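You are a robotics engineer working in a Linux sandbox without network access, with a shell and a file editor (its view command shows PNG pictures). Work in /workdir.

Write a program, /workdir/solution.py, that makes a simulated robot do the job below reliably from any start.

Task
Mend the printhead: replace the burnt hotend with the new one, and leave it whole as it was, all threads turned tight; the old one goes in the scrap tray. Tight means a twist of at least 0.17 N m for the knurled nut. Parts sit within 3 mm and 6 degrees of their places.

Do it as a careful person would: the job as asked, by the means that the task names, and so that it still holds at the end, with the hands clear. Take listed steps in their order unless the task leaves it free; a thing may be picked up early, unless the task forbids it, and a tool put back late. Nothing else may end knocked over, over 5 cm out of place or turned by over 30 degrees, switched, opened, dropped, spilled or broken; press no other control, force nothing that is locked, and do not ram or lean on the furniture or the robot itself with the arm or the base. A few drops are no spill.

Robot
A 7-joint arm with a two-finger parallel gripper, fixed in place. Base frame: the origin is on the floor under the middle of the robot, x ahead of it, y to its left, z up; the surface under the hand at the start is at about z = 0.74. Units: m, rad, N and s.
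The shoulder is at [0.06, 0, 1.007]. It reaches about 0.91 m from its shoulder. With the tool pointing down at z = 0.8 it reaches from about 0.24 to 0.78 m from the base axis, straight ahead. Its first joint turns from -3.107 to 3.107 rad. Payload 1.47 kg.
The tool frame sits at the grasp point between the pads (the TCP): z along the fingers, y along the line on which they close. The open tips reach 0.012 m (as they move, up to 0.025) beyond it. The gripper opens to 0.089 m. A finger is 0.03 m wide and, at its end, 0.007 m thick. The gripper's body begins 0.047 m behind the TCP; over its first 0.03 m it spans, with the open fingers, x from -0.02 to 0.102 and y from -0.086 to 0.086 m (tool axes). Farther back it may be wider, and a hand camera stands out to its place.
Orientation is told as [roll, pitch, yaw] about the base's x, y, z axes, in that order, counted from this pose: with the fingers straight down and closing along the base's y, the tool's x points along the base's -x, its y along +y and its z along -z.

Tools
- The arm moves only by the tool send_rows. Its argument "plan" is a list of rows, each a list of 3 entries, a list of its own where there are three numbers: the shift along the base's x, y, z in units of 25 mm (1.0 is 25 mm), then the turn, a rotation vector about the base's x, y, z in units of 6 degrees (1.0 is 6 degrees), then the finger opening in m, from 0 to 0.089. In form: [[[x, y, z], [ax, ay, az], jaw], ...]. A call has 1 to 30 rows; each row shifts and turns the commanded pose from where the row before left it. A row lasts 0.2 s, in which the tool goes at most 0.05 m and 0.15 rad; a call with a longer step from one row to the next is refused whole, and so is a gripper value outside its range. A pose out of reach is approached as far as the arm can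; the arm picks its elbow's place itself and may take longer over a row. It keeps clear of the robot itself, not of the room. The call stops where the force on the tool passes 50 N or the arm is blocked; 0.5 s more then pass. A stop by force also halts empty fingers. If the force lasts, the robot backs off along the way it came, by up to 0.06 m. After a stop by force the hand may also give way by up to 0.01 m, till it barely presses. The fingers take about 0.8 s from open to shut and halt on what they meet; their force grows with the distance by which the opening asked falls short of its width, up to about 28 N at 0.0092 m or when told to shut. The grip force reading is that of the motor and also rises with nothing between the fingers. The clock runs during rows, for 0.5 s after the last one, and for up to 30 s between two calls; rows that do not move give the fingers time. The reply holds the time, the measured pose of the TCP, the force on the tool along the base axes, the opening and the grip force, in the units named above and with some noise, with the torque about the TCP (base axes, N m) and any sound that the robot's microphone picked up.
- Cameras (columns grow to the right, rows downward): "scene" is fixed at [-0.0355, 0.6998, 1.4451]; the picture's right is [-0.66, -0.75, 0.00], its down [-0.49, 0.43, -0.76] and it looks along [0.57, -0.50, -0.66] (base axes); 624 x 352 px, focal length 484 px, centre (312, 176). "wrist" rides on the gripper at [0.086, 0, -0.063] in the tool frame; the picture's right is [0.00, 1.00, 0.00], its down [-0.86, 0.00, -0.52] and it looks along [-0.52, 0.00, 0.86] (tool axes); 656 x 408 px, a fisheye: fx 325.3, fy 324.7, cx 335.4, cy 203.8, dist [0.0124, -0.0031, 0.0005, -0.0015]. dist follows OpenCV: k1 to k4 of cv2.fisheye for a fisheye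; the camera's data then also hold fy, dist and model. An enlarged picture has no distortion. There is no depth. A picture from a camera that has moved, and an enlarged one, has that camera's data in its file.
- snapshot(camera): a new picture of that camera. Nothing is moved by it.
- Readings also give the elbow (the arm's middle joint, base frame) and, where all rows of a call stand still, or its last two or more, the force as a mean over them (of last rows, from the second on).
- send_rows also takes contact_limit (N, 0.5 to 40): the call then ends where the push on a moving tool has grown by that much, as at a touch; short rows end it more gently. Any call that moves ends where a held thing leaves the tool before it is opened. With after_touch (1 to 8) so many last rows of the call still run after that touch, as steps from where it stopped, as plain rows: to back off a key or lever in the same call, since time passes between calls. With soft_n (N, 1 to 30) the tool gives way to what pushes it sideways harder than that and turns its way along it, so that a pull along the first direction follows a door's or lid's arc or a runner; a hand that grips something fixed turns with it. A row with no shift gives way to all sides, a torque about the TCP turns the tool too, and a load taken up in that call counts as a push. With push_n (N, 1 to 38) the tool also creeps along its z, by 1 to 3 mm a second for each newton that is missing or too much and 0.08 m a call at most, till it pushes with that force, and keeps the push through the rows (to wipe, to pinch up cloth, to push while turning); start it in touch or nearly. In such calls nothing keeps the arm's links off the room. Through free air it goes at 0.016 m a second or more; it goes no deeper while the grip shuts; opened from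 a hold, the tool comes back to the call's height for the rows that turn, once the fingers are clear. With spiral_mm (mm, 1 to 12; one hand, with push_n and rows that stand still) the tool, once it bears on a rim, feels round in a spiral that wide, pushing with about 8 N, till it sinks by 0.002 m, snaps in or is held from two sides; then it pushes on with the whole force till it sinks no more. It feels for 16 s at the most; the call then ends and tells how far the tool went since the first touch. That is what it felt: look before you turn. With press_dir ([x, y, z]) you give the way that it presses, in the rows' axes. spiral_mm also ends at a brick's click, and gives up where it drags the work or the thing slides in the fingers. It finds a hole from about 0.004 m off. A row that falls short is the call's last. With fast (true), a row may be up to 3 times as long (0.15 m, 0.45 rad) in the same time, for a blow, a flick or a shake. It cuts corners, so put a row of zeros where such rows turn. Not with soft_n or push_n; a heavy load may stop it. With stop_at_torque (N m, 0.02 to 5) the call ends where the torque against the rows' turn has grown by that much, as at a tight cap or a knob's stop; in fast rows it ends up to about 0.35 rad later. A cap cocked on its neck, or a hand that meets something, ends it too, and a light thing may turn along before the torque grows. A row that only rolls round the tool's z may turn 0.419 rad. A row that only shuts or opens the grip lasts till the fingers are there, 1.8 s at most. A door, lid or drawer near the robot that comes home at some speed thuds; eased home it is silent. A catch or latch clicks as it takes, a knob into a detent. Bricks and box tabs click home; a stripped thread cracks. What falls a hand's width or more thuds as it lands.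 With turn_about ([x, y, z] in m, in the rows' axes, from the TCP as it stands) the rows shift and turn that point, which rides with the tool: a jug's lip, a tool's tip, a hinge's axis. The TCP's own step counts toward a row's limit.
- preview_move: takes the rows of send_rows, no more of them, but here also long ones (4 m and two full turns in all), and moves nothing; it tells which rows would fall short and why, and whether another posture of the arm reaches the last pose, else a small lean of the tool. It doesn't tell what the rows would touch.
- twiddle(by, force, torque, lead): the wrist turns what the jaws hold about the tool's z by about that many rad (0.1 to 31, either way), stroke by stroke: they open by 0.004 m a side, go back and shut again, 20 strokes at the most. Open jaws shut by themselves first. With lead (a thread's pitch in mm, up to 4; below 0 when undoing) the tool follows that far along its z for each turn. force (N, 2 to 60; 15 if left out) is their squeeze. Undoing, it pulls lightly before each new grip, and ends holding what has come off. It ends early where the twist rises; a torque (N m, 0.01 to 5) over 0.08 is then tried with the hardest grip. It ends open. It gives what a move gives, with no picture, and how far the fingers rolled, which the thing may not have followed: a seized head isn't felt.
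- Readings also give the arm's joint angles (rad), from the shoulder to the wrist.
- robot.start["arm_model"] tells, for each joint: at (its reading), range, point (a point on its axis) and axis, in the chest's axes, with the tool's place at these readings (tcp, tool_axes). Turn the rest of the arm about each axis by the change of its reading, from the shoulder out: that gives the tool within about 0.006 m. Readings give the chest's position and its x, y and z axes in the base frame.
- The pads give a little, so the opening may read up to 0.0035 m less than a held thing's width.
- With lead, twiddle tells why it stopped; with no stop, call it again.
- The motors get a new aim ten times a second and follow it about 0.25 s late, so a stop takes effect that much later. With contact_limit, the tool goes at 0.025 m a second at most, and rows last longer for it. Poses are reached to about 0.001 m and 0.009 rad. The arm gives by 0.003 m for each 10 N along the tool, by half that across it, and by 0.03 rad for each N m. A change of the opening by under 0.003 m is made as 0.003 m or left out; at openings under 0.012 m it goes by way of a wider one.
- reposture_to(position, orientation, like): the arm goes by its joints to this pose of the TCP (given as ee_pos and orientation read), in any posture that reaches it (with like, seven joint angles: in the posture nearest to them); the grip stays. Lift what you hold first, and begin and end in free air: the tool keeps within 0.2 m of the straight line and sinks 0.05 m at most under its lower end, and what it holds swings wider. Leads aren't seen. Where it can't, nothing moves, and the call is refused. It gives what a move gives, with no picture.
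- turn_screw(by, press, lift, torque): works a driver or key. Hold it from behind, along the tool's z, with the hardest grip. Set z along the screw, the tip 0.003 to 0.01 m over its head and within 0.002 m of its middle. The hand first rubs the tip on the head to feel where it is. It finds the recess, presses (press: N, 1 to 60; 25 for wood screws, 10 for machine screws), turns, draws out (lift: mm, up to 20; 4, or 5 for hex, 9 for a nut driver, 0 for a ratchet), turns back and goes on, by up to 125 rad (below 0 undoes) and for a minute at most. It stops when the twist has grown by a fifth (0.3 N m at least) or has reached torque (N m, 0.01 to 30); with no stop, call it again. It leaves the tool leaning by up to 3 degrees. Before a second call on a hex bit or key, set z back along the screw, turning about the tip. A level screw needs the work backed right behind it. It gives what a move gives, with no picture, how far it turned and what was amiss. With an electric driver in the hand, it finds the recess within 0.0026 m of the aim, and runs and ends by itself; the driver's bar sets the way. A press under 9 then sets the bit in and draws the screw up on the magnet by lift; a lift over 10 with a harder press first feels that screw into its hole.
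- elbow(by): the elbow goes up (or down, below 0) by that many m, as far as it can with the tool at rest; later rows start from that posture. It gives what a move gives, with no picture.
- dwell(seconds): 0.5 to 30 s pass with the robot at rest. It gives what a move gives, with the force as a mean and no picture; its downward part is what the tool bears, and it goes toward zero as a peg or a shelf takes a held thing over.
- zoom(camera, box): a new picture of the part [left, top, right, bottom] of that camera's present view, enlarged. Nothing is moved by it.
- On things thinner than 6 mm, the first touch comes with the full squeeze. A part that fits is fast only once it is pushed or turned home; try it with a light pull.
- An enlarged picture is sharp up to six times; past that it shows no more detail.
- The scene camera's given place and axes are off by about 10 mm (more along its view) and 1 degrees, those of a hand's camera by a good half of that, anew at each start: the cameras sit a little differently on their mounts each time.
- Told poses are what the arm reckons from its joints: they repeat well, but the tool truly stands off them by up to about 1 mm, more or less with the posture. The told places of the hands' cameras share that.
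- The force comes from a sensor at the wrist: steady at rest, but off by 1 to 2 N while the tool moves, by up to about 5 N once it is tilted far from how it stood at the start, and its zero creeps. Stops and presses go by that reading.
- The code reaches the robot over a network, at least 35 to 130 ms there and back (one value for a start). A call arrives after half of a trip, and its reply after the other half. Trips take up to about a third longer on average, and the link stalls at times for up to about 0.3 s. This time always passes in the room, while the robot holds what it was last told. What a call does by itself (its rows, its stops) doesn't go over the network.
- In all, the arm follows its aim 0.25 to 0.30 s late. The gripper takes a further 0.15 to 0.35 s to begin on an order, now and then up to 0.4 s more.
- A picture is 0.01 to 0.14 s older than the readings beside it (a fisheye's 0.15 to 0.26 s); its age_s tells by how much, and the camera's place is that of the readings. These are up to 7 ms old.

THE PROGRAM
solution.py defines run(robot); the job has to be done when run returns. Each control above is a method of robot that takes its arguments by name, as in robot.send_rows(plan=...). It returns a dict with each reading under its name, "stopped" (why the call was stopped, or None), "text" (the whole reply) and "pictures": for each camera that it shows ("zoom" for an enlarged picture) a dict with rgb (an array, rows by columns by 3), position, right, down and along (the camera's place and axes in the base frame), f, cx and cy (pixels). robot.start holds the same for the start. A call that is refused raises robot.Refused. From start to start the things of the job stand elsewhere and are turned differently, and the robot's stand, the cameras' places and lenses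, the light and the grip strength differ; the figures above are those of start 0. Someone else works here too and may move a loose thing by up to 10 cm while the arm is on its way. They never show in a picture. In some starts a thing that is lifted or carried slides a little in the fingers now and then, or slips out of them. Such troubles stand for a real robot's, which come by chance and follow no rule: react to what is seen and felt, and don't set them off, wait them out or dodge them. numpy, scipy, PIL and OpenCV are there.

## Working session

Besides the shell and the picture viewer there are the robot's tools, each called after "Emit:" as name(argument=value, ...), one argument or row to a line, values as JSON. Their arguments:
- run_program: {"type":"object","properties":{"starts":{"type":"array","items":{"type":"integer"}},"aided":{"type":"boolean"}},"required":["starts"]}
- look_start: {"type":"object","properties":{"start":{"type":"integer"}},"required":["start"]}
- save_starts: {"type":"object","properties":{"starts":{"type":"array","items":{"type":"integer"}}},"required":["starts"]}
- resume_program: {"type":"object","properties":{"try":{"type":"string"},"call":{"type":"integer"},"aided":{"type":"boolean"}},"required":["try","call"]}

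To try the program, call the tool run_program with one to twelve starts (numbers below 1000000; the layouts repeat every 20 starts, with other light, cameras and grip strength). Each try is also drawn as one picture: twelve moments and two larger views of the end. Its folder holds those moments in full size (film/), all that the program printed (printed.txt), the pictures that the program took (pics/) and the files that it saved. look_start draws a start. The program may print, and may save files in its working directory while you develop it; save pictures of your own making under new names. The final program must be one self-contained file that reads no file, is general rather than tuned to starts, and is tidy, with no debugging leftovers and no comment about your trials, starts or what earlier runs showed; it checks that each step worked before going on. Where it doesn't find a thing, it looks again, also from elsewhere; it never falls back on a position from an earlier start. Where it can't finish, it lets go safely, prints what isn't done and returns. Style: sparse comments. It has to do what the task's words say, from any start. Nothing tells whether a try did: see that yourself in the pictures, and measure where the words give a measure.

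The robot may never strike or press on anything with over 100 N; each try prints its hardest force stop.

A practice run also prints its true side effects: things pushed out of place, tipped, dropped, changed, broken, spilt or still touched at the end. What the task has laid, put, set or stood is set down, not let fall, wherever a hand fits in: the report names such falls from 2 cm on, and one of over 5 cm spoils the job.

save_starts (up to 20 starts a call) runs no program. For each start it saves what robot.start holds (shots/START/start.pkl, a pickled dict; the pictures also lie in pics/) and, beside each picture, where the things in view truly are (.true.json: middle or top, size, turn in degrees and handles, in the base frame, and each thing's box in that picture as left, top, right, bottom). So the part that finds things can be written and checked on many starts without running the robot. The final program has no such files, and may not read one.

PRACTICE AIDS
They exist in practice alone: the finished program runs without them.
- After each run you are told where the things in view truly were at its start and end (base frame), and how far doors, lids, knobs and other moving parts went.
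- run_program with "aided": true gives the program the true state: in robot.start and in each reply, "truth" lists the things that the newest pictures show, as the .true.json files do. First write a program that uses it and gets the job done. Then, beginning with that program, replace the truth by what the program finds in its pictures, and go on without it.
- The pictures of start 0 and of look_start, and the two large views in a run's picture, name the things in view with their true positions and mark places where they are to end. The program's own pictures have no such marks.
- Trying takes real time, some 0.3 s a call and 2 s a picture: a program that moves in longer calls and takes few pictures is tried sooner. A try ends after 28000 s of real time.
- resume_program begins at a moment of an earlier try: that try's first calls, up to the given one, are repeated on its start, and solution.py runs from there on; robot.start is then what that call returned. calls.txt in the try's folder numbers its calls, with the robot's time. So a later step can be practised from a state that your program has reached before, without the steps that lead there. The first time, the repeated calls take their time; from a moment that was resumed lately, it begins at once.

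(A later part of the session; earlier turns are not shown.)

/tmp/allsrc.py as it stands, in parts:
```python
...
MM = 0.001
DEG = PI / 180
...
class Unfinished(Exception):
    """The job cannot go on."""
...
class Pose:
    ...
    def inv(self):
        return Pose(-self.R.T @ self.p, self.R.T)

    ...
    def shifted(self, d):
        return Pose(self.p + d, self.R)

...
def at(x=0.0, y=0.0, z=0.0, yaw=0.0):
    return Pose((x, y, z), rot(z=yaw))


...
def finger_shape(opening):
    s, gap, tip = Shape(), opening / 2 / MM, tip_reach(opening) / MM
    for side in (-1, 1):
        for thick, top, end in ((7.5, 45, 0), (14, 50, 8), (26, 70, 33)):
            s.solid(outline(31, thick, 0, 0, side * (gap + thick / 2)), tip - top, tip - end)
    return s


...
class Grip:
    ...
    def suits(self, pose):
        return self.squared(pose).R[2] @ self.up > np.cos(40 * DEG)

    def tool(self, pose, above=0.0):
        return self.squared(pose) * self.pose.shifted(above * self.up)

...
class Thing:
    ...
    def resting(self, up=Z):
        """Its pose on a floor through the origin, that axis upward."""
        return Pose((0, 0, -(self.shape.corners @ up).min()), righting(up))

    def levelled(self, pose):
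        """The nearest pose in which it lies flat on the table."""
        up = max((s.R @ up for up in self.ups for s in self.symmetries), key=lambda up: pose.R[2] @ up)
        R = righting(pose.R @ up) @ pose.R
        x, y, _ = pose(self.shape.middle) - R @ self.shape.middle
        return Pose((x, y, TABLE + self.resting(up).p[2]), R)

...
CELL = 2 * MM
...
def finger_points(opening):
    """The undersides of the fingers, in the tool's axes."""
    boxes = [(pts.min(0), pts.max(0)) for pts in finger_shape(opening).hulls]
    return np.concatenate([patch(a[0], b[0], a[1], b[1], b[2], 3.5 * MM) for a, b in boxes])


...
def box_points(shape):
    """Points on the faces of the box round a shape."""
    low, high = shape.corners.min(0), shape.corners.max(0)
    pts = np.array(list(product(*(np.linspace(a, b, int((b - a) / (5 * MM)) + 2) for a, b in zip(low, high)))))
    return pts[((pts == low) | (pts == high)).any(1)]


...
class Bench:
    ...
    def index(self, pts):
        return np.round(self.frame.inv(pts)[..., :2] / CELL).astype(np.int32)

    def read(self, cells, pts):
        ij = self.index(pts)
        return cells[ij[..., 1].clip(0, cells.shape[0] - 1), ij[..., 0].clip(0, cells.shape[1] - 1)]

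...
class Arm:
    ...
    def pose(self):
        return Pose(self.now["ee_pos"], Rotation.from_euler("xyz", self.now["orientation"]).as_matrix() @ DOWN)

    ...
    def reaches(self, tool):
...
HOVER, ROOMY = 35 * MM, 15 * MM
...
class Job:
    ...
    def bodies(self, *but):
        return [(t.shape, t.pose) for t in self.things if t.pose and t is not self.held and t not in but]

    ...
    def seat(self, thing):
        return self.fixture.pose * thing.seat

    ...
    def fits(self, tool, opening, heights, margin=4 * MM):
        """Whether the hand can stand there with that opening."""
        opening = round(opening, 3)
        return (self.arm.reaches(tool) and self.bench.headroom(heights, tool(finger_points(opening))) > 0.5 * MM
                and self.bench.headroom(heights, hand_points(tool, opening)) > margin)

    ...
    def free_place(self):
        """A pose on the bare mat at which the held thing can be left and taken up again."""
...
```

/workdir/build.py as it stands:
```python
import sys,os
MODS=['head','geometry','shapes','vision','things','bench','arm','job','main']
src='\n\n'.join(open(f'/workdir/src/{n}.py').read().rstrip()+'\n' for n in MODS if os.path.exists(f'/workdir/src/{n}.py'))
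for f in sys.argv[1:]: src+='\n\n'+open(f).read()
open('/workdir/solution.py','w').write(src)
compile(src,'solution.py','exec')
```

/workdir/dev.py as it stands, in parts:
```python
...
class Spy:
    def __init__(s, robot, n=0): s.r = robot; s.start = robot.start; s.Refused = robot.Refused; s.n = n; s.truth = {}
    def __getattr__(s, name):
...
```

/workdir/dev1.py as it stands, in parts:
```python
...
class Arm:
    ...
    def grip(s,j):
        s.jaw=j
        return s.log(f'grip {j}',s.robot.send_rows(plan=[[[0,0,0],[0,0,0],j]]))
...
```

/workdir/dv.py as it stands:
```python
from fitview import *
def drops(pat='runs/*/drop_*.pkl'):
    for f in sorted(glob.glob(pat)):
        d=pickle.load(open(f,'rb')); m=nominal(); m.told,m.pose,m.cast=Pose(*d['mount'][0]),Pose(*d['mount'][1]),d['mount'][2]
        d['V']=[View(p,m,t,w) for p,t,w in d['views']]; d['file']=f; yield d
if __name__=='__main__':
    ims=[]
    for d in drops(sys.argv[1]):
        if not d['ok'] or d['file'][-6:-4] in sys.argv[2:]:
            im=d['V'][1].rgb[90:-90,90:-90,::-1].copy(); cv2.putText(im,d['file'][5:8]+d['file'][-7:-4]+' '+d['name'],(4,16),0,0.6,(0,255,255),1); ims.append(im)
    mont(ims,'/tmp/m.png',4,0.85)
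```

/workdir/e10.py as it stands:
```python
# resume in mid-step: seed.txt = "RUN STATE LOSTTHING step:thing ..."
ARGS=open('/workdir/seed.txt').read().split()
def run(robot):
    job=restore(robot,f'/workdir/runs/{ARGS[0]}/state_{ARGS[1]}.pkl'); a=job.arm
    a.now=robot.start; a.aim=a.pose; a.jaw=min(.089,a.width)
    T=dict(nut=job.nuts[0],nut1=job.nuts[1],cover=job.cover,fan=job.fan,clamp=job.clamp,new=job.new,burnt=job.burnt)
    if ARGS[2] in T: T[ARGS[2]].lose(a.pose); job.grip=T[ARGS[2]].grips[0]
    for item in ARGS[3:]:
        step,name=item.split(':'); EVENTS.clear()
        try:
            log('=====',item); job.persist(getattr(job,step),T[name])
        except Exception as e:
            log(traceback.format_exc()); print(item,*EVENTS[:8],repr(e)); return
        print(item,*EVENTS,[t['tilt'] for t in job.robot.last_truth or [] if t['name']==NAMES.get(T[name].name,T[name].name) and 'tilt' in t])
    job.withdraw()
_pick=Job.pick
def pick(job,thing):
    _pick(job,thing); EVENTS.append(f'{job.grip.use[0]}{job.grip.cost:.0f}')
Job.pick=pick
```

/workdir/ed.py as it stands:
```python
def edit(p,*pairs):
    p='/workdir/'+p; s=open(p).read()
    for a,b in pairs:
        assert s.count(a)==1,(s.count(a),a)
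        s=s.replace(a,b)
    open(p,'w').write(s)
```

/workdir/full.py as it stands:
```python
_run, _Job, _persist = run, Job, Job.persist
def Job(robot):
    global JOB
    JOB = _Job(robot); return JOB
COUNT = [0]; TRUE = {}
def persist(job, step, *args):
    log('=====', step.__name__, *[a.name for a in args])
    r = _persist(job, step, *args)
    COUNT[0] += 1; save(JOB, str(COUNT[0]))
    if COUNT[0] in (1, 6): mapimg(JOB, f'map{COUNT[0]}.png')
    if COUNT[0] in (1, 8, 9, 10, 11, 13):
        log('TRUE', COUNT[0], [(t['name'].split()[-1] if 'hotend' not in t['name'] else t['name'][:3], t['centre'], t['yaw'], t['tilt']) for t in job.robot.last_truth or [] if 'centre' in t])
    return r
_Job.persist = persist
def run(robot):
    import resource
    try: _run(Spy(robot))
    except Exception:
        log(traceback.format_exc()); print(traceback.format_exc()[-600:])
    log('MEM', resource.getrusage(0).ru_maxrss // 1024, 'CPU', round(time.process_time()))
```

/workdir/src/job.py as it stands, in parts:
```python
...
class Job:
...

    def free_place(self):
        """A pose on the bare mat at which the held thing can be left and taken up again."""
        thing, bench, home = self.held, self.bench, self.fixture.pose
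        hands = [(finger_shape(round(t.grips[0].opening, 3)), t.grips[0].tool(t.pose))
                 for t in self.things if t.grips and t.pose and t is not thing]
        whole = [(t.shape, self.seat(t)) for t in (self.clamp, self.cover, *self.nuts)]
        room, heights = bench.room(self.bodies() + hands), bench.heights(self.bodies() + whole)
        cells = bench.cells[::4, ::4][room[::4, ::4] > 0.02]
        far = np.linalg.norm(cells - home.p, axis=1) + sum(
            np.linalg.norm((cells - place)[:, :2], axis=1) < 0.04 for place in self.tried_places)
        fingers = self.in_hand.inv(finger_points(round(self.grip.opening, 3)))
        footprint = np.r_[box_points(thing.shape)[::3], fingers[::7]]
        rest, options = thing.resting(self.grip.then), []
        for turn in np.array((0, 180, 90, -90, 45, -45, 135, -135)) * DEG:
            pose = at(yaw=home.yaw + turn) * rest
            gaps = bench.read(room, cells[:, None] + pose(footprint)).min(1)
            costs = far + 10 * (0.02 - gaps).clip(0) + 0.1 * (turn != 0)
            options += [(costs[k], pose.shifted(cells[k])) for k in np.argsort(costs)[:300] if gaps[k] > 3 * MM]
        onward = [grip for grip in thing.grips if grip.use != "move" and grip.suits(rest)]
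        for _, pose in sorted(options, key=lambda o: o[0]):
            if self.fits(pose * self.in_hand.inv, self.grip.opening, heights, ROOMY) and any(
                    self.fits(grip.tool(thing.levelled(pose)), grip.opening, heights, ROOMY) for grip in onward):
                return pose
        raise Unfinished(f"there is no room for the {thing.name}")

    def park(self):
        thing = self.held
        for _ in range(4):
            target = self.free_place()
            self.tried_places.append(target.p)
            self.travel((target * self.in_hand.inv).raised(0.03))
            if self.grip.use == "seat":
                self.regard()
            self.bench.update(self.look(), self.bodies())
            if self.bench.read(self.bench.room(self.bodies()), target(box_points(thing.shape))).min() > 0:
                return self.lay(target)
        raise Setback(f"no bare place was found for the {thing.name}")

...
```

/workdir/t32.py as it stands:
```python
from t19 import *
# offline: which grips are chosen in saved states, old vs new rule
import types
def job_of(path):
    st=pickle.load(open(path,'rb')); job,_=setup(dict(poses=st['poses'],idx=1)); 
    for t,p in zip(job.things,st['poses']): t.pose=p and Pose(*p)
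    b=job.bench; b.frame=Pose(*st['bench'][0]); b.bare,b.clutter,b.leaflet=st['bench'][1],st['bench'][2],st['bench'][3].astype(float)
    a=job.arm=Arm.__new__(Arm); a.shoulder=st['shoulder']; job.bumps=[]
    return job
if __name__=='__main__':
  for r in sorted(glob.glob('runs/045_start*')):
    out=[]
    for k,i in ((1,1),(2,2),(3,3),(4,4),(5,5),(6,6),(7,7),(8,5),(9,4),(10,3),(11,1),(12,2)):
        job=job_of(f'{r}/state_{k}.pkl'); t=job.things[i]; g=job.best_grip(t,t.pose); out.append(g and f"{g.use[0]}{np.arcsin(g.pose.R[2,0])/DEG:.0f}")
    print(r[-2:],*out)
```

```bash
cd /workdir && python3 build.py dev.py full.py && cat t19.py | head -30; cat > t35.py <<'EOF'
from t32 import *
import sys,time
def prep(path):
    job=job_of(path); b=job.bench; v,u=np.mgrid[0:0.64:CELL,0:0.92:CELL]; b.cells=b.frame(np.stack([u,v,0*u],-1))
    b.off_mat = ndimage.distance_transform_edt(cv2.fillConvexPoly(np.ones(u.shape, np.uint8), cv2.convexHull(np.argwhere(b.bare.T).astype(np.int32)), 0)) * CELL
    job.tried_places=[]; return job
if __name__=='__main__':
  job=prep('runs/060_start1014/state_8.pkl'); t=job.clamp
  print([(x.name, x.pose and x.pose.p.round(3)) for x in job.things], job.fixture.pose.yaw/DEG)
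  for up in t.ups[1:]:
    for g in [g for g in t.grips if g.use=='turn' and g.up@up>.9]:
        t.pose=None; job.held,job.grip,job.in_hand=t,g,g.pose.inv
        t0=time.time()
        try: r=job.free_place(); r=(r.p.round(3))
        except Exception as e: r=repr(e)
        print(up,g.then.round(2),g.opening,r,round(time.time()-t0,1))
EOF
python3 t35.py
```

```text
from dv import *
def setup(d):
    job=Job.__new__(Job); job.nuts,job.cover,job.fan,job.clamp,job.burnt,job.new,job.tray=make_things()
    job.fixture=Thing('fixture',fixture_shape(),1); job.things=[job.fixture,*job.nuts,job.cover,job.fan,job.clamp,job.burnt,job.new,job.tray]; job.held=None
    for t,p in zip(job.things,d['poses']): t.pose=p and Pose(*p)
    b=job.bench=Bench.__new__(Bench); b.frame=job.fixture.pose*at(-0.46,-0.3)
    v,u=np.mgrid[0:0.64:CELL,0:0.92:CELL]; b.cells=b.frame(np.stack([u,v,0*u],-1))
    t=job.things[d['idx']]; t.pose=None
    return job,t
def one(f):
    d=next(drops(f)); job,t=setup(d); t0=time.time()
    if not d['truth']: return None
    c=np.array(d['truth']['centre']); place=np.array(d['last']); V=d['V'][1:]
    near=np.linalg.norm((place-c)[:2])<0.035
    if not near and f[5:8]=='026': place=c+(.008,-.006,0); near=True
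    s,pose=job.identify(V,t,place)
    pose=pose or Pose(place)
    err=(pose(t.shape.middle)-c)*1e3
    tilt=d['truth']['tilt']
    wrong=np.abs(err).max()>2.5 or (abs(pose.tilt/DEG-tilt)>6 and not t.rolls)
    bad=(wrong or s<0.7) if near else (s>0.5 and wrong)
    c2=V[0].project(pose(t.shape.middle)).astype(int); h=int(V[0].scale(c)*(t.shape.radius+.012)); k=140/h
    im=draw(V[0],[(t.shape,pose)],k,job.bodies()); x,y=(c2*k).astype(int); im=im[max(0,y-140):y+140,max(0,x-140):x+140].copy()
    if im.size: cv2.putText(im,f[5:8]+f[-7:-4],(4,16),0,.6,(0,255,255),2)
    return bad,f"{f[5:8]}{f[-7:-4]} {t.name} near{int(near)} s{s:.2f} err{err.round().astype(int).tolist()} tilt {pose.tilt/DEG:.0f}/{tilt} {time.time()-t0:.0f}s",im,near,s,wrong
if __name__=='__main__':
    F=sorted(f for p in sys.argv[1:] for f in glob.glob(p))
    with multiprocessing.Pool(2) as P: R=[r for r in P.map(one,F,1) if r]
    for r in R:
[('fixture', array([0.465, 0.27 , 0.74 ])), ('right nut', array([0.469, 0.37 , 0.74 ])), ('left nut', array([0.357, 0.362, 0.74 ])), ('fan cover', array([0.428, 0.082, 0.74 ])), ('fan', array([0.365, 0.274, 0.74 ])), ('clamp', array([0.525, 0.45 , 0.74 ])), ('burnt hotend', array([0.412, 0.509, 0.755])), ('new hotend', array([0.457, 0.27 , 0.769])), ('scrap tray', array([0.408, 0.51 , 0.74 ]))] -90.1862646210015
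[-0. -0. -1.] [ 1.  0. -0.] 0.056999999999999995 [0.516 0.162 0.782] 0.1
[-0. -0. -1.] [-1.  0. -0.] 0.056999999999999995 [0.516 0.17  0.782] 0.1
[1. 0. 0.] [0. 0. 1.] 0.056999999999999995 Unfinished('there is no room for the clamp') 0.1
[0. 1. 0.] [1. 0. 0.] 0.043 [0.461 0.178 0.782] 0.1
```

View /workdir/runs/060_start1014/map6.png

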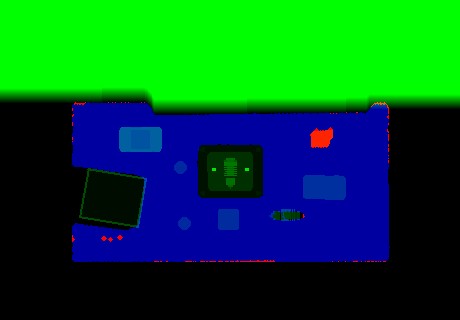

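```bash
cd /workdir && cat > t36.py <<'EOF'
from t35 import *
from collections import Counter
def diag(self):
        thing, bench, home = self.held, self.bench, self.fixture.pose
        hands = [(finger_shape(round(t.grips[0].opening, 3)), t.grips[0].tool(t.pose))
                 for t in self.things if t.grips and t.pose and t is not thing]
        whole = [(t.shape, self.seat(t)) for t in (self.clamp, self.cover, *self.nuts)]
        room, heights = bench.room(self.bodies() + hands), bench.heights(self.bodies() + whole)
        cells = bench.cells[::4, ::4][room[::4, ::4] > 0.02]
        fingers = self.in_hand.inv(finger_points(round(self.grip.opening, 3)))
        footprint = np.r_[box_points(thing.shape)[::3], fingers[::7]]
        rest = thing.resting(self.grip.then)
        onward = [grip for grip in thing.grips if grip.use != "move" and grip.suits(rest)]
        for turn in np.arange(0,360,15) * DEG:
            pose = at(yaw=home.yaw + turn) * rest
            gaps = bench.read(room, cells[:, None] + pose(footprint)).min(1)
            C=Counter()
            for k in np.flatnonzero(gaps>3*MM):
                p=pose.shifted(cells[k]); tool=p*self.in_hand.inv
                if not self.arm.reaches(tool): C['reach']+=1; continue
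                if not self.fits(tool,self.grip.opening,heights): C['fit']+=1; continue
                if not self.fits(tool,self.grip.opening,heights,ROOMY): C['roomy']+=1; continue
                if not any(self.fits(g.tool(thing.levelled(p)), g.opening, heights, ROOMY) for g in onward): C['onward']+=1; continue
                C['ok']+=1
            print(round(turn/DEG),dict(C))
job=prep('runs/060_start1014/state_8.pkl'); t=job.clamp
g=[g for g in t.grips if g.use=='turn' and g.up@X>.9][0]
t.pose=None; job.held,job.grip,job.in_hand=t,g,g.pose.inv
diag(job)
EOF
python3 t36.py
```

```text
0 {'ok': 8, 'reach': 47, 'fit': 1}
15 {'ok': 23, 'fit': 28}
30 {'ok': 17, 'fit': 14}
45 {'reach': 1, 'fit': 2}
60 {'reach': 21}
75 {'reach': 36}
90 {'reach': 34}
105 {'reach': 27}
120 {'reach': 24}
135 {'reach': 25}
150 {'roomy': 2, 'reach': 32}
165 {'ok': 2, 'roomy': 2, 'reach': 27}
180 {'reach': 36}
195 {'reach': 23}
210 {'fit': 2, 'reach': 12}
225 {'ok': 2, 'reach': 10, 'roomy': 2, 'fit': 1}
240 {'reach': 11, 'fit': 3, 'roomy': 18}
255 {'ok': 1, 'reach': 29, 'roomy': 29, 'fit': 4}
270 {'reach': 45}
285 {'reach': 21}
300 {'reach': 6}
315 {'reach': 24}
330 {'reach': 39}
345 {'reach': 45, 'roomy': 2}
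```

```bash
cd /workdir && cp -r src src_v2 && cat ed.py && python3 - <<'EOF'
import re
s=open('src/job.py').read()
a=s.index("    def free_place(self):"); b=s.index("    def park(self):")
new='''    def bare_places(self, reserved, turns):
        """Poses of the held thing on the bare mat and off the reserved bodies, the handiest first."""
        thing, bench, home = self.held, self.bench, self.fixture.pose
        room = bench.room(self.bodies() + reserved)
        cells = bench.cells[::4, ::4][room[::4, ::4] > 0.02]
        far = np.linalg.norm(cells - home.p, axis=1) + sum(
            np.linalg.norm((cells - place)[:, :2], axis=1) < 0.04 for place in self.tried_places)
        fingers = self.in_hand.inv(finger_points(round(self.grip.opening, 3)))
        footprint = np.r_[box_points(thing.shape)[::3], fingers[::7]]
        poses = [at(yaw=home.yaw + turn * DEG) * thing.resting(self.grip.then) for turn in turns]
        gaps = np.array([bench.read(room, cells[:, None] + pose(footprint)).min(1) for pose in poses])
        costs = far + 10 * (0.02 - gaps).clip(0) + 0.1 * (np.array(turns) != 0)[:, None]
        free = gaps > 3 * MM
        return (poses[i].shifted(cells[k]) for i, k in np.argwhere(free)[np.argsort(costs[free], kind="stable")])

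    def free_place(self):
        """A pose at which the held thing can be left and taken up again, if possible out of the way of later steps."""
        thing, coarse, fine = self.held, (0, 180, 90, -90, 45, -45, 135, -135), range(0, 360, 10)
        hands = [(finger_shape(round(t.grips[0].opening, 3)), t.grips[0].tool(t.pose))
                 for t in self.things if t.grips and t.pose and t is not thing]
        whole = [(t.shape, self.seat(t)) for t in (self.clamp, self.cover, *self.nuts)]
        onward = [grip for grip in thing.grips if grip.use != "move" and grip.suits(thing.resting(self.grip.then))]
        for reserved, mounted, turns, margin in ((hands, whole, coarse, ROOMY), (hands, whole, fine, ROOMY),
                                                 ([], [], fine, ROOMY), ([], [], fine, 5 * MM)):
            heights = self.bench.heights(self.bodies() + mounted)
            for pose in self.bare_places(reserved, turns):
                if self.fits(pose * self.in_hand.inv, self.grip.opening, heights, margin) and any(
                        self.fits(grip.tool(thing.levelled(pose)), grip.opening, heights, margin) for grip in onward):
                    return pose
        raise Unfinished(f"there is no room for the {thing.name}")

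'''
open('src/job.py','w').write(s[:a]+new+s[b:])
EOF
python3 build.py dev.py full.py && python3 t35.py; cat dv.py | head -20
cat > t37.py <<'EOF'
# offline: is there a place for every turn grip in crowded states?
from t35 import *
import sys
def one(r):
    out=[]
    for k,idx in ((8,5),(9,4),(10,3),(11,1),(6,4),(6,3)):
        if not os.path.exists(f'{r}/state_{k}.pkl'): continue
        job=prep(f'{r}/state_{k}.pkl'); t=job.things[idx]; t.pose=None
        for up in t.ups[1:]:
            g=[g for g in t.grips if g.use=='turn' and g.up@up>.99]
            if not g: continue
            g=g[0]; job.held,job.grip,job.in_hand=t,g,g.pose.inv
            n=[0]; bp=job.bare_places
            def cnt(*a): n[0]+=1; return type(job).bare_places(job,*a)
            job.bare_places=cnt; t0=time.time()
            try: job.free_place(); res=str(n[0])
            except Unfinished: res='X'
            dt=time.time()-t0
            out.append(res+(f'({dt:.0f}s)' if dt>2 else ''))
        out.append('|')
    return r[-12:]+' '+' '.join(out)
if __name__=='__main__':
    import os
    with multiprocessing.Pool(2) as P:
        for l in P.map(one,sorted(f for p in sys.argv[1:] for f in glob.glob(p)),1): print(l)
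EOF
sed -i '1a import os' t37.py; time python3 t37.py 'runs/045_*' 'runs/056_*' 'runs/054_*'
```

```text
def edit(p,*pairs):
    p='/workdir/'+p; s=open(p).read()
    for a,b in pairs:
        assert s.count(a)==1,(s.count(a),a)
        s=s.replace(a,b)
    open(p,'w').write(s)
[('fixture', array([0.465, 0.27 , 0.74 ])), ('right nut', array([0.469, 0.37 , 0.74 ])), ('left nut', array([0.357, 0.362, 0.74 ])), ('fan cover', array([0.428, 0.082, 0.74 ])), ('fan', array([0.365, 0.274, 0.74 ])), ('clamp', array([0.525, 0.45 , 0.74 ])), ('burnt hotend', array([0.412, 0.509, 0.755])), ('new hotend', array([0.457, 0.27 , 0.769])), ('scrap tray', array([0.408, 0.51 , 0.74 ]))] -90.1862646210015
[-0. -0. -1.] [ 1.  0. -0.] 0.056999999999999995 [0.516 0.162 0.782] 0.1
[-0. -0. -1.] [-1.  0. -0.] 0.056999999999999995 [0.516 0.17  0.782] 0.1
[1. 0. 0.] [0. 0. 1.] 0.056999999999999995 [0.34  0.066 0.74 ] 0.1
[0. 1. 0.] [1. 0. 0.] 0.043 [0.461 0.178 0.782] 0.1
from fitview import *
def drops(pat='runs/*/drop_*.pkl'):
    for f in sorted(glob.glob(pat)):
        d=pickle.load(open(f,'rb')); m=nominal(); m.told,m.pose,m.cast=Pose(*d['mount'][0]),Pose(*d['mount'][1]),d['mount'][2]
        d['V']=[View(p,m,t,w) for p,t,w in d['views']]; d['file']=f; yield d
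if __name__=='__main__':
    ims=[]
    for d in drops(sys.argv[1]):
        if not d['ok'] or d['file'][-6:-4] in sys.argv[2:]:
            im=d['V'][1].rgb[90:-90,90:-90,::-1].copy(); cv2.putText(im,d['file'][5:8]+d['file'][-7:-4]+' '+d['name'],(4,16),0,0.6,(0,255,255),1); ims.append(im)
    mont(ims,'/tmp/m.png',4,0.85)
/045_start51 1 1 1 | 1 1 | 1 1 1 | 1 1 | 1 1 | 1 1 1 |
/045_start53 1 1 1 | 1 1 | 1 1 1 | 1 1 | 1 1 | 1 1 1 |
/045_start54 1 1 1 | 1 1 | 1 1 1 | 1 1 | 1 1 | 1 1 1 |
/045_start59 1 1 1 | 1 1 | 1 1 1 | 1 1 | 1 1 | 1 1 1 |
/045_start63 1 1 1 | 1 1 | 1 1 1 | 1 1 | 1 1 | 1 1 1 |
/045_start65 1 1 1 | 1 1 | 1 1 1 | 1 1 | 1 1 | 1 1 1 |
/045_start66 1 1 1 | 1 1 | 1 1 1 | 1 1 | 1 1 | 1 1 1 |
/045_start69 1 1 1 | 1 1 | 1 1 1 | 1 1 | 1 1 | 1 1 1 |
/045_start71 1 1 1 | 1 1 | 1 1 1 | 1 1 | 1 1 | 1 1 1 |
/045_start77 1 1 1 | 1 1 | 1 1 1 | 1 1 | 1 1 | 1 1 1 |
054_start134 1 1 1 | 1 1 | 1 1 1 | 1 1 | 1 1 | 1 1 1 |
054_start135 1 1 1 | 1 1 | 1 1 1 | 1 1 | 1 1 | 1 1 1 |
054_start136 1 1 | 1 1 1 |
054_start137 1 1 1 | 1 1 | 1 1 1 | 1 1 | 1 1 | 1 1 1 |
054_start138 1 1 1 | 1 1 | 1 1 1 | 1 1 | 1 1 | 1 1 1 |
054_start139 1 1 1 | 1 1 | 1 1 1 | 1 1 | 1 1 | 1 1 1 |
054_start140 1 1 1 | 1 1 | 1 1 1 |
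054_start141 1 1 1 | 1 1 | 1 1 1 | 1 1 | 1 1 | 1 1 1 |
054_start142 1 1 1 | 1 1 | 1 1 1 | 1 1 | 1 1 | 1 1 1 |
056_start143 1 1 1 | 1 1 | 1 1 1 | 1 1 | 1 1 | 1 1 1 |
056_start144 1 1 1 | 1 1 | 1 1 1 | 1 1 | 1 1 | 1 1 1 |
056_start145 1 1 1 | 1 1 | 1 1 1 | 1 1 | 1 1 | 1 1 1 |
056_start146 1 1 1 | 1 1 | 1 1 1 | 1 1 | 1 1 | 1 1 1 |
056_start147 1 1 1 | 1 1 | 1 1 1 | 1 1 | 1 1 | 1 1 1 |
056_start148 1 1 1 | 1 1 | 1 1 1 | 1 1 | 1 1 | 1 1 1 |
056_start149 
056_start150 1 1 1 | 1 1 | 1 1 1 | 1 1 | 1 1 | 1 1 1 |
real	1m6.907s
user	2m6.282s
sys	0m1.764s
```

```bash
cd /workdir && python3 - <<'EOF'
from ed import edit
edit('src/job.py',('''        for reserved, mounted, turns, margin in ((hands, whole, coarse, ROOMY), (hands, whole, fine, ROOMY),
                                                 ([], [], fine, ROOMY), ([], [], fine, 5 * MM)):
''','''        tiers = (hands, whole, coarse, ROOMY), ([], [], fine, ROOMY), ([], [], fine, 5 * MM)
        for reserved, mounted, turns, margin in tiers:
'''))
EOF
echo "060_start1014 8 clamp mount:clamp mount:fan mount:cover screw_on:nut screw_on:nut1" > seed.txt; python3 build.py dev.py e10.py
```

```text
(no output)
```

Emit:
resume_program(
  try="059_start1014",
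  call=482,
  aided=true,
)

```text
start 1014: the program ran to its end; ended at 1359 s after 383 calls; force stops 0; side effects: none; picture: runs/061_start1014/film.png
truly, at the start (base frame, m): new hotend middle [0.374, 0.16, 0.751], turned -177.0 degrees; purple clamp middle [0.465, 0.27, 0.774], turned -90.0 degrees; grey fan cover middle [0.465, 0.27, 0.798], turned -90.0 degrees; knurled nut middle [0.465, 0.303, 0.813], turned -90.0 degrees; knurled nut middle [0.465, 0.237, 0.813], turned -90.0 degrees; burnt hotend middle [0.458, 0.27, 0.769], turned -90.0 degrees; scrap tray top [0.409, 0.51, 0.744], turned -98.0 degrees; leaflet middle [0.672, 0.211, 0.873], turned -89.0 degrees
truly, at the end (base frame, m): new hotend middle [0.458, 0.27, 0.769], turned -90.0 degrees; purple clamp middle [0.465, 0.27, 0.774], turned -90.0 degrees; black fan middle [0.465, 0.271, 0.793], turned -90.0 degrees; grey fan cover middle [0.465, 0.27, 0.798], turned -90.0 degrees; knurled nut middle [0.465, 0.303, 0.813], turned -155.0 degrees; knurled nut middle [0.465, 0.237, 0.813], turned -149.0 degrees; burnt hotend middle [0.409, 0.509, 0.755], turned -23.0 degrees; scrap tray top [0.409, 0.51, 0.744], turned -98.0 degrees; leaflet middle [0.672, 0.211, 0.873], turned -89.0 degrees; scrap tray middle [0.409, 0.51, 0.753], turned -98.0 degrees
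mount:clamp [0.87 e1 t90/90] t5 s0 [0]
mount:fan s0 [0]
mount:cover s0 [0]
screw_on:nut s0 [0, 0]
screw_on:nut1 s0 [0, 0]
```

```bash
cd /workdir
python3 build.py && cp solution.py final_v3.py && python3 build.py dev.py full.py; cat rep.py
```

```text
import sys,re,glob
for r in sys.argv[1:]:
  for d in sorted(glob.glob(f'/workdir/runs/{r}*')):
    try: L=open(d+'/log.txt').read()
    except FileNotFoundError: continue
    out=[]
    for b in L.split('===== ')[1:]:
        name=b.split('\n')[0]; tag=''.join(w[0] for w in name.replace('_',' ').split()); ev=[]
        for l in b.split('\n'):
            if l.startswith('!!'): ev.append(re.sub(r'^!! \w+ (the |a )?','',l)[:42])
            elif l.startswith('IDENTIFY'): ev.append('I'+re.search(r' (\d\.\d\d) ',l).group(1)+'/'+re.search(r'tilt (\d+)',l).group(1))
            elif l.startswith('REFUSED'): ev.append(l[:40])
        k=b.count("'contact_limit': 4,")
        if tag[0]=='m' and k>1: ev.append(f'{k}tries')
        if ev: out.append(f"{tag}: "+', '.join(ev))
    low=sorted((float(s),n) for n,s in re.findall(r'fit#\d+ (.*?) support (\S+)',L) if n not in('head','fixture'))[:2]
    T=re.search(r'TRUE 13 (.*)',L); tilt=T and [t for n,c,y,t in eval(T.group(1)) if n=='new']
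    print(d.split('/')[-1][4:],'|'.join(out),low,'roll',tilt)
```

Emit:
run_program(
  starts=[1020,1021,1022,1023,1024,1025,1026,1027,1028,1029],
  aided=false,
)

```text
start 1020: the program ran to its end; ended at 34 s after 17 calls; force stops 0; side effects: none; picture: runs/062_start1020/film.png
truly, at the start (base frame, m): new hotend middle [0.482, 0.379, 0.751], turned 98.0 degrees; purple clamp middle [0.465, 0.27, 0.774], turned -90.0 degrees; grey fan cover middle [0.465, 0.27, 0.798], turned -90.0 degrees; knurled nut middle [0.465, 0.303, 0.813], turned -90.0 degrees; knurled nut middle [0.465, 0.237, 0.813], turned -90.0 degrees; burnt hotend middle [0.458, 0.27, 0.769], turned -90.0 degrees; scrap tray top [0.453, 0.48, 0.744], turned -84.0 degrees; leaflet middle [0.691, 0.235, 0.873], turned -88.0 degrees
truly, at the end (base frame, m): new hotend middle [0.482, 0.379, 0.751], turned 98.0 degrees; purple clamp middle [0.465, 0.27, 0.774], turned -90.0 degrees; black fan middle [0.465, 0.27, 0.793], turned -90.0 degrees; grey fan cover middle [0.465, 0.27, 0.798], turned -90.0 degrees; knurled nut middle [0.465, 0.303, 0.813], turned -90.0 degrees; knurled nut middle [0.465, 0.237, 0.813], turned -90.0 degrees; burnt hotend middle [0.458, 0.27, 0.769], turned -90.0 degrees; scrap tray top [0.453, 0.48, 0.744], turned -84.0 degrees; leaflet middle [0.691, 0.235, 0.873], turned -88.0 degrees; scrap tray middle [0.453, 0.48, 0.753], turned -84.0 degrees
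    try: _run(Spy(robot))
         ~~~~^^^^^^^^^^^^
  File "solution.py", line 1808, in run
    job.persist(*steps[0][1:])
    ~~~~~~~~~~~^^^^^^^^^^^^^^^
  File "solution.py", line 1918, in persist
    log('TRUE', COUNT[0], [(t['name'].split()[-1] if 'hotend' not in t['name'] else t['name'][:3], t['centre'], t['yaw'], t['tilt']) for t in job.robot.last_truth or [] if 'centre' in t])
                                                                                                                                              ^^^^^^^^^^^^^^^^^^^^^^^^^^
TypeError: 'function' object is not iterable

start 1021: the program ran to its end; ended at 32 s after 16 calls; force stops 0; side effects: none; picture: runs/062_start1021/film.png
truly, at the start (base frame, m): new hotend middle [0.426, 0.347, 0.751], turned -118.0 degrees; purple clamp middle [0.315, 0.484, 0.774], turned -45.0 degrees; black fan middle [0.315, 0.484, 0.793], turned -45.0 degrees; grey fan cover middle [0.315, 0.484, 0.798], turned -45.0 degrees; knurled nut middle [0.291, 0.508, 0.813], turned -45.0 degrees; knurled nut middle [0.338, 0.461, 0.813], turned -45.0 degrees; burnt hotend middle [0.309, 0.479, 0.769], turned -45.0 degrees; scrap tray top [0.201, 0.624, 0.744], turned -18.0 degrees
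truly, at the end (base frame, m): new hotend middle [0.426, 0.347, 0.751], turned -118.0 degrees; purple clamp middle [0.315, 0.484, 0.774], turned -45.0 degrees; black fan middle [0.315, 0.484, 0.793], turned -45.0 degrees; grey fan cover middle [0.315, 0.484, 0.798], turned -45.0 degrees; knurled nut middle [0.291, 0.508, 0.813], turned -45.0 degrees; knurled nut middle [0.338, 0.461, 0.813], turned -45.0 degrees; burnt hotend middle [0.309, 0.479, 0.769], turned -45.0 degrees; scrap tray top [0.201, 0.624, 0.744], turned -18.0 degrees; scrap tray middle [0.201, 0.624, 0.753], turned -18.0 degrees; leaflet middle [0.471, 0.66, 0.873], turned -46.0 degrees
    try: _run(Spy(robot))
         ~~~~^^^^^^^^^^^^
  File "solution.py", line 1808, in run
    job.persist(*steps[0][1:])
    ~~~~~~~~~~~^^^^^^^^^^^^^^^
  File "solution.py", line 1918, in persist
    log('TRUE', COUNT[0], [(t['name'].split()[-1] if 'hotend' not in t['name'] else t['name'][:3], t['centre'], t['yaw'], t['tilt']) for t in job.robot.last_truth or [] if 'centre' in t])
                                                                                                                                              ^^^^^^^^^^^^^^^^^^^^^^^^^^
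TypeError: 'function' object is not iterable

start 1022: the program ran to its end; ended at 32 s after 17 calls; force stops 0; side effects: none; picture: runs/062_start1022/film.png
truly, at the start (base frame, m): new hotend middle [0.365, 0.189, 0.751], turned -139.0 degrees; purple clamp middle [0.465, 0.22, 0.774], turned -90.0 degrees; black fan middle [0.465, 0.22, 0.793], turned -90.0 degrees; grey fan cover middle [0.465, 0.22, 0.798], turned -90.0 degrees; knurled nut middle [0.465, 0.253, 0.813], turned -90.0 degrees; knurled nut middle [0.465, 0.187, 0.813], turned -90.0 degrees; burnt hotend middle [0.458, 0.22, 0.769], turned -90.0 degrees; scrap tray top [0.412, 0.419, 0.744], turned -115.0 degrees; scrap tray middle [0.412, 0.419, 0.753], turned -115.0 degrees
truly, at the end (base frame, m): new hotend middle [0.365, 0.189, 0.751], turned -139.0 degrees; purple clamp middle [0.465, 0.22, 0.774], turned -90.0 degrees; black fan middle [0.465, 0.22, 0.793], turned -90.0 degrees; grey fan cover middle [0.465, 0.22, 0.798], turned -90.0 degrees; knurled nut middle [0.465, 0.253, 0.813], turned -90.0 degrees; knurled nut middle [0.465, 0.187, 0.813], turned -90.0 degrees; burnt hotend middle [0.458, 0.22, 0.769], turned -90.0 degrees; scrap tray top [0.412, 0.419, 0.744], turned -115.0 degrees; leaflet middle [0.69, 0.23, 0.873], turned -87.0 degrees; scrap tray middle [0.412, 0.419, 0.753], turned -115.0 degrees
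    try: _run(Spy(robot))
         ~~~~^^^^^^^^^^^^
  File "solution.py", line 1808, in run
    job.persist(*steps[0][1:])
    ~~~~~~~~~~~^^^^^^^^^^^^^^^
  File "solution.py", line 1918, in persist
    log('TRUE', COUNT[0], [(t['name'].split()[-1] if 'hotend' not in t['name'] else t['name'][:3], t['centre'], t['yaw'], t['tilt']) for t in job.robot.last_truth or [] if 'centre' in t])
                                                                                                                                              ^^^^^^^^^^^^^^^^^^^^^^^^^^
TypeError: 'function' object is not iterable

start 1023: the program ran to its end; ended at 32 s after 17 calls; force stops 0; side effects: none; picture: runs/062_start1023/film.png
truly, at the start (base frame, m): new hotend middle [0.13, 0.449, 0.751], turned -119.0 degrees; purple clamp middle [0.173, 0.555, 0.774], turned -45.0 degrees; black fan middle [0.173, 0.555, 0.793], turned -45.0 degrees; grey fan cover middle [0.173, 0.555, 0.798], turned -45.0 degrees; knurled nut middle [0.15, 0.578, 0.813], turned -45.0 degrees; knurled nut middle [0.196, 0.532, 0.813], turned -45.0 degrees; burnt hotend middle [0.168, 0.55, 0.769], turned -45.0 degrees; scrap tray top [-0.003, 0.741, 0.744], turned -31.0 degrees; leaflet middle [0.368, 0.624, 0.873], turned -51.0 degrees
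truly, at the end (base frame, m): new hotend middle [0.13, 0.449, 0.751], turned -119.0 degrees; purple clamp middle [0.173, 0.555, 0.774], turned -45.0 degrees; black fan middle [0.173, 0.555, 0.793], turned -45.0 degrees; grey fan cover middle [0.173, 0.555, 0.798], turned -45.0 degrees; knurled nut middle [0.15, 0.578, 0.813], turned -45.0 degrees; knurled nut middle [0.196, 0.532, 0.813], turned -45.0 degrees; burnt hotend middle [0.168, 0.55, 0.769], turned -45.0 degrees; scrap tray top [-0.003, 0.741, 0.744], turned -31.0 degrees; leaflet middle [0.368, 0.624, 0.873], turned -51.0 degrees; scrap tray middle [-0.003, 0.741, 0.753], turned -31.0 degrees
    try: _run(Spy(robot))
         ~~~~^^^^^^^^^^^^
  File "solution.py", line 1808, in run
    job.persist(*steps[0][1:])
    ~~~~~~~~~~~^^^^^^^^^^^^^^^
  File "solution.py", line 1918, in persist
    log('TRUE', COUNT[0], [(t['name'].split()[-1] if 'hotend' not in t['name'] else t['name'][:3], t['centre'], t['yaw'], t['tilt']) for t in job.robot.last_truth or [] if 'centre' in t])
                                                                                                                                              ^^^^^^^^^^^^^^^^^^^^^^^^^^
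TypeError: 'function' object is not iterable

start 1024: the program ran to its end; ended at 30 s after 16 calls; force stops 0; side effects: none; picture: runs/062_start1024/film.png
truly, at the start (base frame, m): new hotend middle [0.235, 0.447, 0.751], turned 104.0 degrees; purple clamp middle [0.35, 0.52, 0.774], turned -45.0 degrees; black fan middle [0.35, 0.52, 0.793], turned -45.0 degrees; grey fan cover middle [0.35, 0.52, 0.798], turned -45.0 degrees; knurled nut middle [0.327, 0.543, 0.813], turned -45.0 degrees; knurled nut middle [0.373, 0.496, 0.813], turned -45.0 degrees; burnt hotend middle [0.345, 0.514, 0.769], turned -45.0 degrees; scrap tray top [0.209, 0.686, 0.744], turned -61.0 degrees; leaflet middle [0.462, 0.701, 0.873], turned -45.0 degrees
truly, at the end (base frame, m): new hotend middle [0.235, 0.447, 0.751], turned 104.0 degrees; purple clamp middle [0.35, 0.52, 0.774], turned -45.0 degrees; black fan middle [0.35, 0.52, 0.793], turned -45.0 degrees; grey fan cover middle [0.35, 0.52, 0.798], turned -45.0 degrees; knurled nut middle [0.327, 0.543, 0.813], turned -45.0 degrees; knurled nut middle [0.373, 0.496, 0.813], turned -45.0 degrees; burnt hotend middle [0.345, 0.514, 0.769], turned -45.0 degrees; scrap tray top [0.209, 0.686, 0.744], turned -61.0 degrees; leaflet middle [0.462, 0.701, 0.873], turned -45.0 degrees; scrap tray middle [0.209, 0.686, 0.753], turned -61.0 degrees
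    try: _run(Spy(robot))
         ~~~~^^^^^^^^^^^^
  File "solution.py", line 1808, in run
    job.persist(*steps[0][1:])
    ~~~~~~~~~~~^^^^^^^^^^^^^^^
  File "solution.py", line 1918, in persist
    log('TRUE', COUNT[0], [(t['name'].split()[-1] if 'hotend' not in t['name'] else t['name'][:3], t['centre'], t['yaw'], t['tilt']) for t in job.robot.last_truth or [] if 'centre' in t])
                                                                                                                                              ^^^^^^^^^^^^^^^^^^^^^^^^^^
TypeError: 'function' object is not iterable

start 1025: the program ran to its end; ended at 32 s after 16 calls; force stops 0; side effects: none; picture: runs/062_start1025/film.png
truly, at the start (base frame, m): new hotend middle [0.044, 0.571, 0.751], turned -159.0 degrees; purple clamp middle [0.244, 0.484, 0.774], turned -45.0 degrees; black fan middle [0.244, 0.484, 0.793], turned -45.0 degrees; grey fan cover middle [0.244, 0.484, 0.798], turned -45.0 degrees; knurled nut middle [0.221, 0.508, 0.813], turned -45.0 degrees; knurled nut middle [0.267, 0.461, 0.813], turned -45.0 degrees; burnt hotend middle [0.239, 0.479, 0.769], turned -45.0 degrees; scrap tray top [0.1, 0.691, 0.744], turned -41.0 degrees
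truly, at the end (base frame, m): new hotend middle [0.044, 0.571, 0.751], turned -159.0 degrees; purple clamp middle [0.244, 0.484, 0.774], turned -45.0 degrees; black fan middle [0.244, 0.484, 0.793], turned -45.0 degrees; grey fan cover middle [0.244, 0.484, 0.798], turned -45.0 degrees; knurled nut middle [0.221, 0.508, 0.813], turned -45.0 degrees; knurled nut middle [0.267, 0.461, 0.813], turned -45.0 degrees; burnt hotend middle [0.239, 0.479, 0.769], turned -45.0 degrees; scrap tray top [0.1, 0.691, 0.744], turned -41.0 degrees; leaflet middle [0.402, 0.639, 0.873], turned -46.0 degrees; scrap tray middle [0.1, 0.691, 0.753], turned -41.0 degrees
    try: _run(Spy(robot))
         ~~~~^^^^^^^^^^^^
  File "solution.py", line 1808, in run
    job.persist(*steps[0][1:])
    ~~~~~~~~~~~^^^^^^^^^^^^^^^
  File "solution.py", line 1918, in persist
    log('TRUE', COUNT[0], [(t['name'].split()[-1] if 'hotend' not in t['name'] else t['name'][:3], t['centre'], t['yaw'], t['tilt']) for t in job.robot.last_truth or [] if 'centre' in t])
                                                                                                                                              ^^^^^^^^^^^^^^^^^^^^^^^^^^
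TypeError: 'function' object is not iterable

start 1026: the program ran to its end; ended at 36 s after 17 calls; force stops 0; side effects: none; picture: runs/062_start1026/film.png
truly, at the start (base frame, m): new hotend middle [0.258, -0.226, 0.751], turned 62.0 degrees; purple clamp middle [0.414, -0.244, 0.774], turned -135.0 degrees; black fan middle [0.414, -0.244, 0.793], turned -135.0 degrees; grey fan cover middle [0.414, -0.244, 0.798], turned -135.0 degrees; knurled nut middle [0.437, -0.221, 0.813], turned -135.0 degrees; knurled nut middle [0.39, -0.267, 0.813], turned -135.0 degrees; burnt hotend middle [0.408, -0.239, 0.769], turned -135.0 degrees; scrap tray top [0.548, -0.045, 0.744], turned -135.0 degrees; scrap tray middle [0.548, -0.045, 0.753], turned -135.0 degrees; leaflet middle [0.489, -0.45, 0.873], turned -142.0 degrees; orange filament spool middle [0.739, 0.18, 0.816], turned -130.0 degrees
truly, at the end (base frame, m): new hotend middle [0.258, -0.226, 0.751], turned 62.0 degrees; purple clamp middle [0.414, -0.244, 0.774], turned -135.0 degrees; black fan middle [0.414, -0.244, 0.793], turned -135.0 degrees; grey fan cover middle [0.414, -0.244, 0.798], turned -135.0 degrees; knurled nut middle [0.437, -0.221, 0.813], turned -135.0 degrees; knurled nut middle [0.39, -0.267, 0.813], turned -135.0 degrees; burnt hotend middle [0.408, -0.239, 0.769], turned -135.0 degrees; scrap tray top [0.548, -0.045, 0.744], turned -135.0 degrees; leaflet middle [0.489, -0.45, 0.873], turned -142.0 degrees; scrap tray middle [0.548, -0.045, 0.753], turned -135.0 degrees
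    try: _run(Spy(robot))
         ~~~~^^^^^^^^^^^^
  File "solution.py", line 1808, in run
    job.persist(*steps[0][1:])
    ~~~~~~~~~~~^^^^^^^^^^^^^^^
  File "solution.py", line 1918, in persist
    log('TRUE', COUNT[0], [(t['name'].split()[-1] if 'hotend' not in t['name'] else t['name'][:3], t['centre'], t['yaw'], t['tilt']) for t in job.robot.last_truth or [] if 'centre' in t])
                                                                                                                                              ^^^^^^^^^^^^^^^^^^^^^^^^^^
TypeError: 'function' object is not iterable

start 1027: the program ran to its end; ended at 32 s after 17 calls; force stops 0; side effects: none; picture: runs/062_start1027/film.png
truly, at the start (base frame, m): new hotend middle [0.536, 0.034, 0.751], turned 45.0 degrees; purple clamp middle [0.465, 0.17, 0.774], turned -90.0 degrees; black fan middle [0.465, 0.17, 0.793], turned -90.0 degrees; grey fan cover middle [0.465, 0.17, 0.798], turned -90.0 degrees; knurled nut middle [0.465, 0.203, 0.813], turned -90.0 degrees; knurled nut middle [0.465, 0.137, 0.813], turned -90.0 degrees; burnt hotend middle [0.458, 0.17, 0.769], turned -90.0 degrees; scrap tray top [0.386, 0.324, 0.744], turned -113.0 degrees; leaflet middle [0.684, 0.202, 0.873], turned -92.0 degrees; scrap tray middle [0.386, 0.324, 0.753], turned -113.0 degrees
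truly, at the end (base frame, m): new hotend middle [0.536, 0.034, 0.751], turned 45.0 degrees; purple clamp middle [0.465, 0.17, 0.774], turned -90.0 degrees; black fan middle [0.465, 0.17, 0.793], turned -90.0 degrees; grey fan cover middle [0.465, 0.17, 0.798], turned -90.0 degrees; knurled nut middle [0.465, 0.203, 0.813], turned -90.0 degrees; knurled nut middle [0.465, 0.137, 0.813], turned -90.0 degrees; burnt hotend middle [0.458, 0.17, 0.769], turned -90.0 degrees; scrap tray top [0.386, 0.324, 0.744], turned -113.0 degrees; leaflet middle [0.684, 0.202, 0.873], turned -92.0 degrees; scrap tray middle [0.386, 0.324, 0.753], turned -113.0 degrees
    try: _run(Spy(robot))
         ~~~~^^^^^^^^^^^^
  File "solution.py", line 1808, in run
    job.persist(*steps[0][1:])
    ~~~~~~~~~~~^^^^^^^^^^^^^^^
  File "solution.py", line 1918, in persist
    log('TRUE', COUNT[0], [(t['name'].split()[-1] if 'hotend' not in t['name'] else t['name'][:3], t['centre'], t['yaw'], t['tilt']) for t in job.robot.last_truth or [] if 'centre' in t])
                                                                                                                                              ^^^^^^^^^^^^^^^^^^^^^^^^^^
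TypeError: 'function' object is not iterable

start 1028: the program ran to its end; ended at 32 s after 17 calls; force stops 0; side effects: none; picture: runs/062_start1028/film.png
truly, at the start (base frame, m): new hotend middle [0.464, 0.051, 0.751], turned 70.0 degrees; purple clamp middle [0.465, 0.27, 0.774], turned -90.0 degrees; black fan middle [0.465, 0.27, 0.793], turned -90.0 degrees; grey fan cover middle [0.465, 0.27, 0.798], turned -90.0 degrees; knurled nut middle [0.465, 0.303, 0.813], turned -90.0 degrees; knurled nut middle [0.465, 0.237, 0.813], turned -90.0 degrees; burnt hotend middle [0.458, 0.27, 0.769], turned -90.0 degrees; scrap tray top [0.457, 0.416, 0.744], turned -55.0 degrees; scrap tray middle [0.457, 0.416, 0.753], turned -55.0 degrees
truly, at the end (base frame, m): new hotend middle [0.464, 0.051, 0.751], turned 70.0 degrees; purple clamp middle [0.465, 0.27, 0.774], turned -90.0 degrees; black fan middle [0.465, 0.27, 0.793], turned -90.0 degrees; grey fan cover middle [0.465, 0.27, 0.798], turned -90.0 degrees; knurled nut middle [0.465, 0.303, 0.813], turned -90.0 degrees; knurled nut middle [0.465, 0.237, 0.813], turned -90.0 degrees; burnt hotend middle [0.458, 0.27, 0.769], turned -90.0 degrees; scrap tray top [0.457, 0.416, 0.744], turned -55.0 degrees; scrap tray middle [0.457, 0.416, 0.753], turned -55.0 degrees; leaflet middle [0.682, 0.301, 0.873], turned -92.0 degrees
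    try: _run(Spy(robot))
         ~~~~^^^^^^^^^^^^
  File "solution.py", line 1808, in run
    job.persist(*steps[0][1:])
    ~~~~~~~~~~~^^^^^^^^^^^^^^^
  File "solution.py", line 1918, in persist
    log('TRUE', COUNT[0], [(t['name'].split()[-1] if 'hotend' not in t['name'] else t['name'][:3], t['centre'], t['yaw'], t['tilt']) for t in job.robot.last_truth or [] if 'centre' in t])
                                                                                                                                              ^^^^^^^^^^^^^^^^^^^^^^^^^^
TypeError: 'function' object is not iterable

start 1029: the program ran to its end; ended at 31 s after 16 calls; force stops 0; side effects: none; picture: runs/062_start1029/film.png
truly, at the start (base frame, m): new hotend middle [0.396, -0.003, 0.751], turned -103.0 degrees; purple clamp middle [0.465, 0.12, 0.774], turned -90.0 degrees; black fan middle [0.465, 0.12, 0.793], turned -90.0 degrees; grey fan cover middle [0.465, 0.12, 0.798], turned -90.0 degrees; knurled nut middle [0.465, 0.153, 0.813], turned -90.0 degrees; knurled nut middle [0.465, 0.087, 0.813], turned -90.0 degrees; burnt hotend middle [0.458, 0.12, 0.769], turned -90.0 degrees; scrap tray top [0.45, 0.291, 0.744], turned -109.0 degrees; orange filament spool middle [0.395, 0.65, 0.816], turned -85.0 degrees; scrap tray middle [0.45, 0.291, 0.753], turned -109.0 degrees; blue rail middle [0.325, 0.742, 0.758], turned -92.0 degrees
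truly, at the end (base frame, m): new hotend middle [0.396, -0.003, 0.751], turned -103.0 degrees; purple clamp middle [0.465, 0.12, 0.774], turned -90.0 degrees; black fan middle [0.465, 0.12, 0.793], turned -90.0 degrees; grey fan cover middle [0.465, 0.12, 0.798], turned -90.0 degrees; knurled nut middle [0.465, 0.153, 0.813], turned -90.0 degrees; knurled nut middle [0.465, 0.087, 0.813], turned -90.0 degrees; burnt hotend middle [0.458, 0.12, 0.769], turned -90.0 degrees; scrap tray top [0.45, 0.291, 0.744], turned -109.0 degrees; scrap tray middle [0.45, 0.291, 0.753], turned -109.0 degrees; leaflet middle [0.687, 0.13, 0.873], turned -93.0 degrees
    try: _run(Spy(robot))
         ~~~~^^^^^^^^^^^^
  File "solution.py", line 1808, in run
    job.persist(*steps[0][1:])
    ~~~~~~~~~~~^^^^^^^^^^^^^^^
  File "solution.py", line 1918, in persist
    log('TRUE', COUNT[0], [(t['name'].split()[-1] if 'hotend' not in t['name'] else t['name'][:3], t['centre'], t['yaw'], t['tilt']) for t in job.robot.last_truth or [] if 'centre' in t])
                                                                                                                                              ^^^^^^^^^^^^^^^^^^^^^^^^^^
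TypeError: 'function' object is not iterable
```

```bash
cd /workdir && sed -i 's/s.n = n; s.truth = {}/s.n = n; s.truth = {}; s.last_truth = None/' dev.py && grep -n "last_truth" dev.py | head -3 | cut -c1-170; python3 build.py dev.py full.py
```

```text
8:    def __init__(s, robot, n=0): s.r = robot; s.start = robot.start; s.Refused = robot.Refused; s.n = n; s.truth = {}; s.last_truth = None
18:            s.last_truth = r.get('truth') or getattr(s, 'last_truth', None)
81:    c = [x for x in getattr(job.robot, 'last_truth', None) or [] if x['name'] == NAMES.get(thing.name, thing.name) and 'centre' in x]
```

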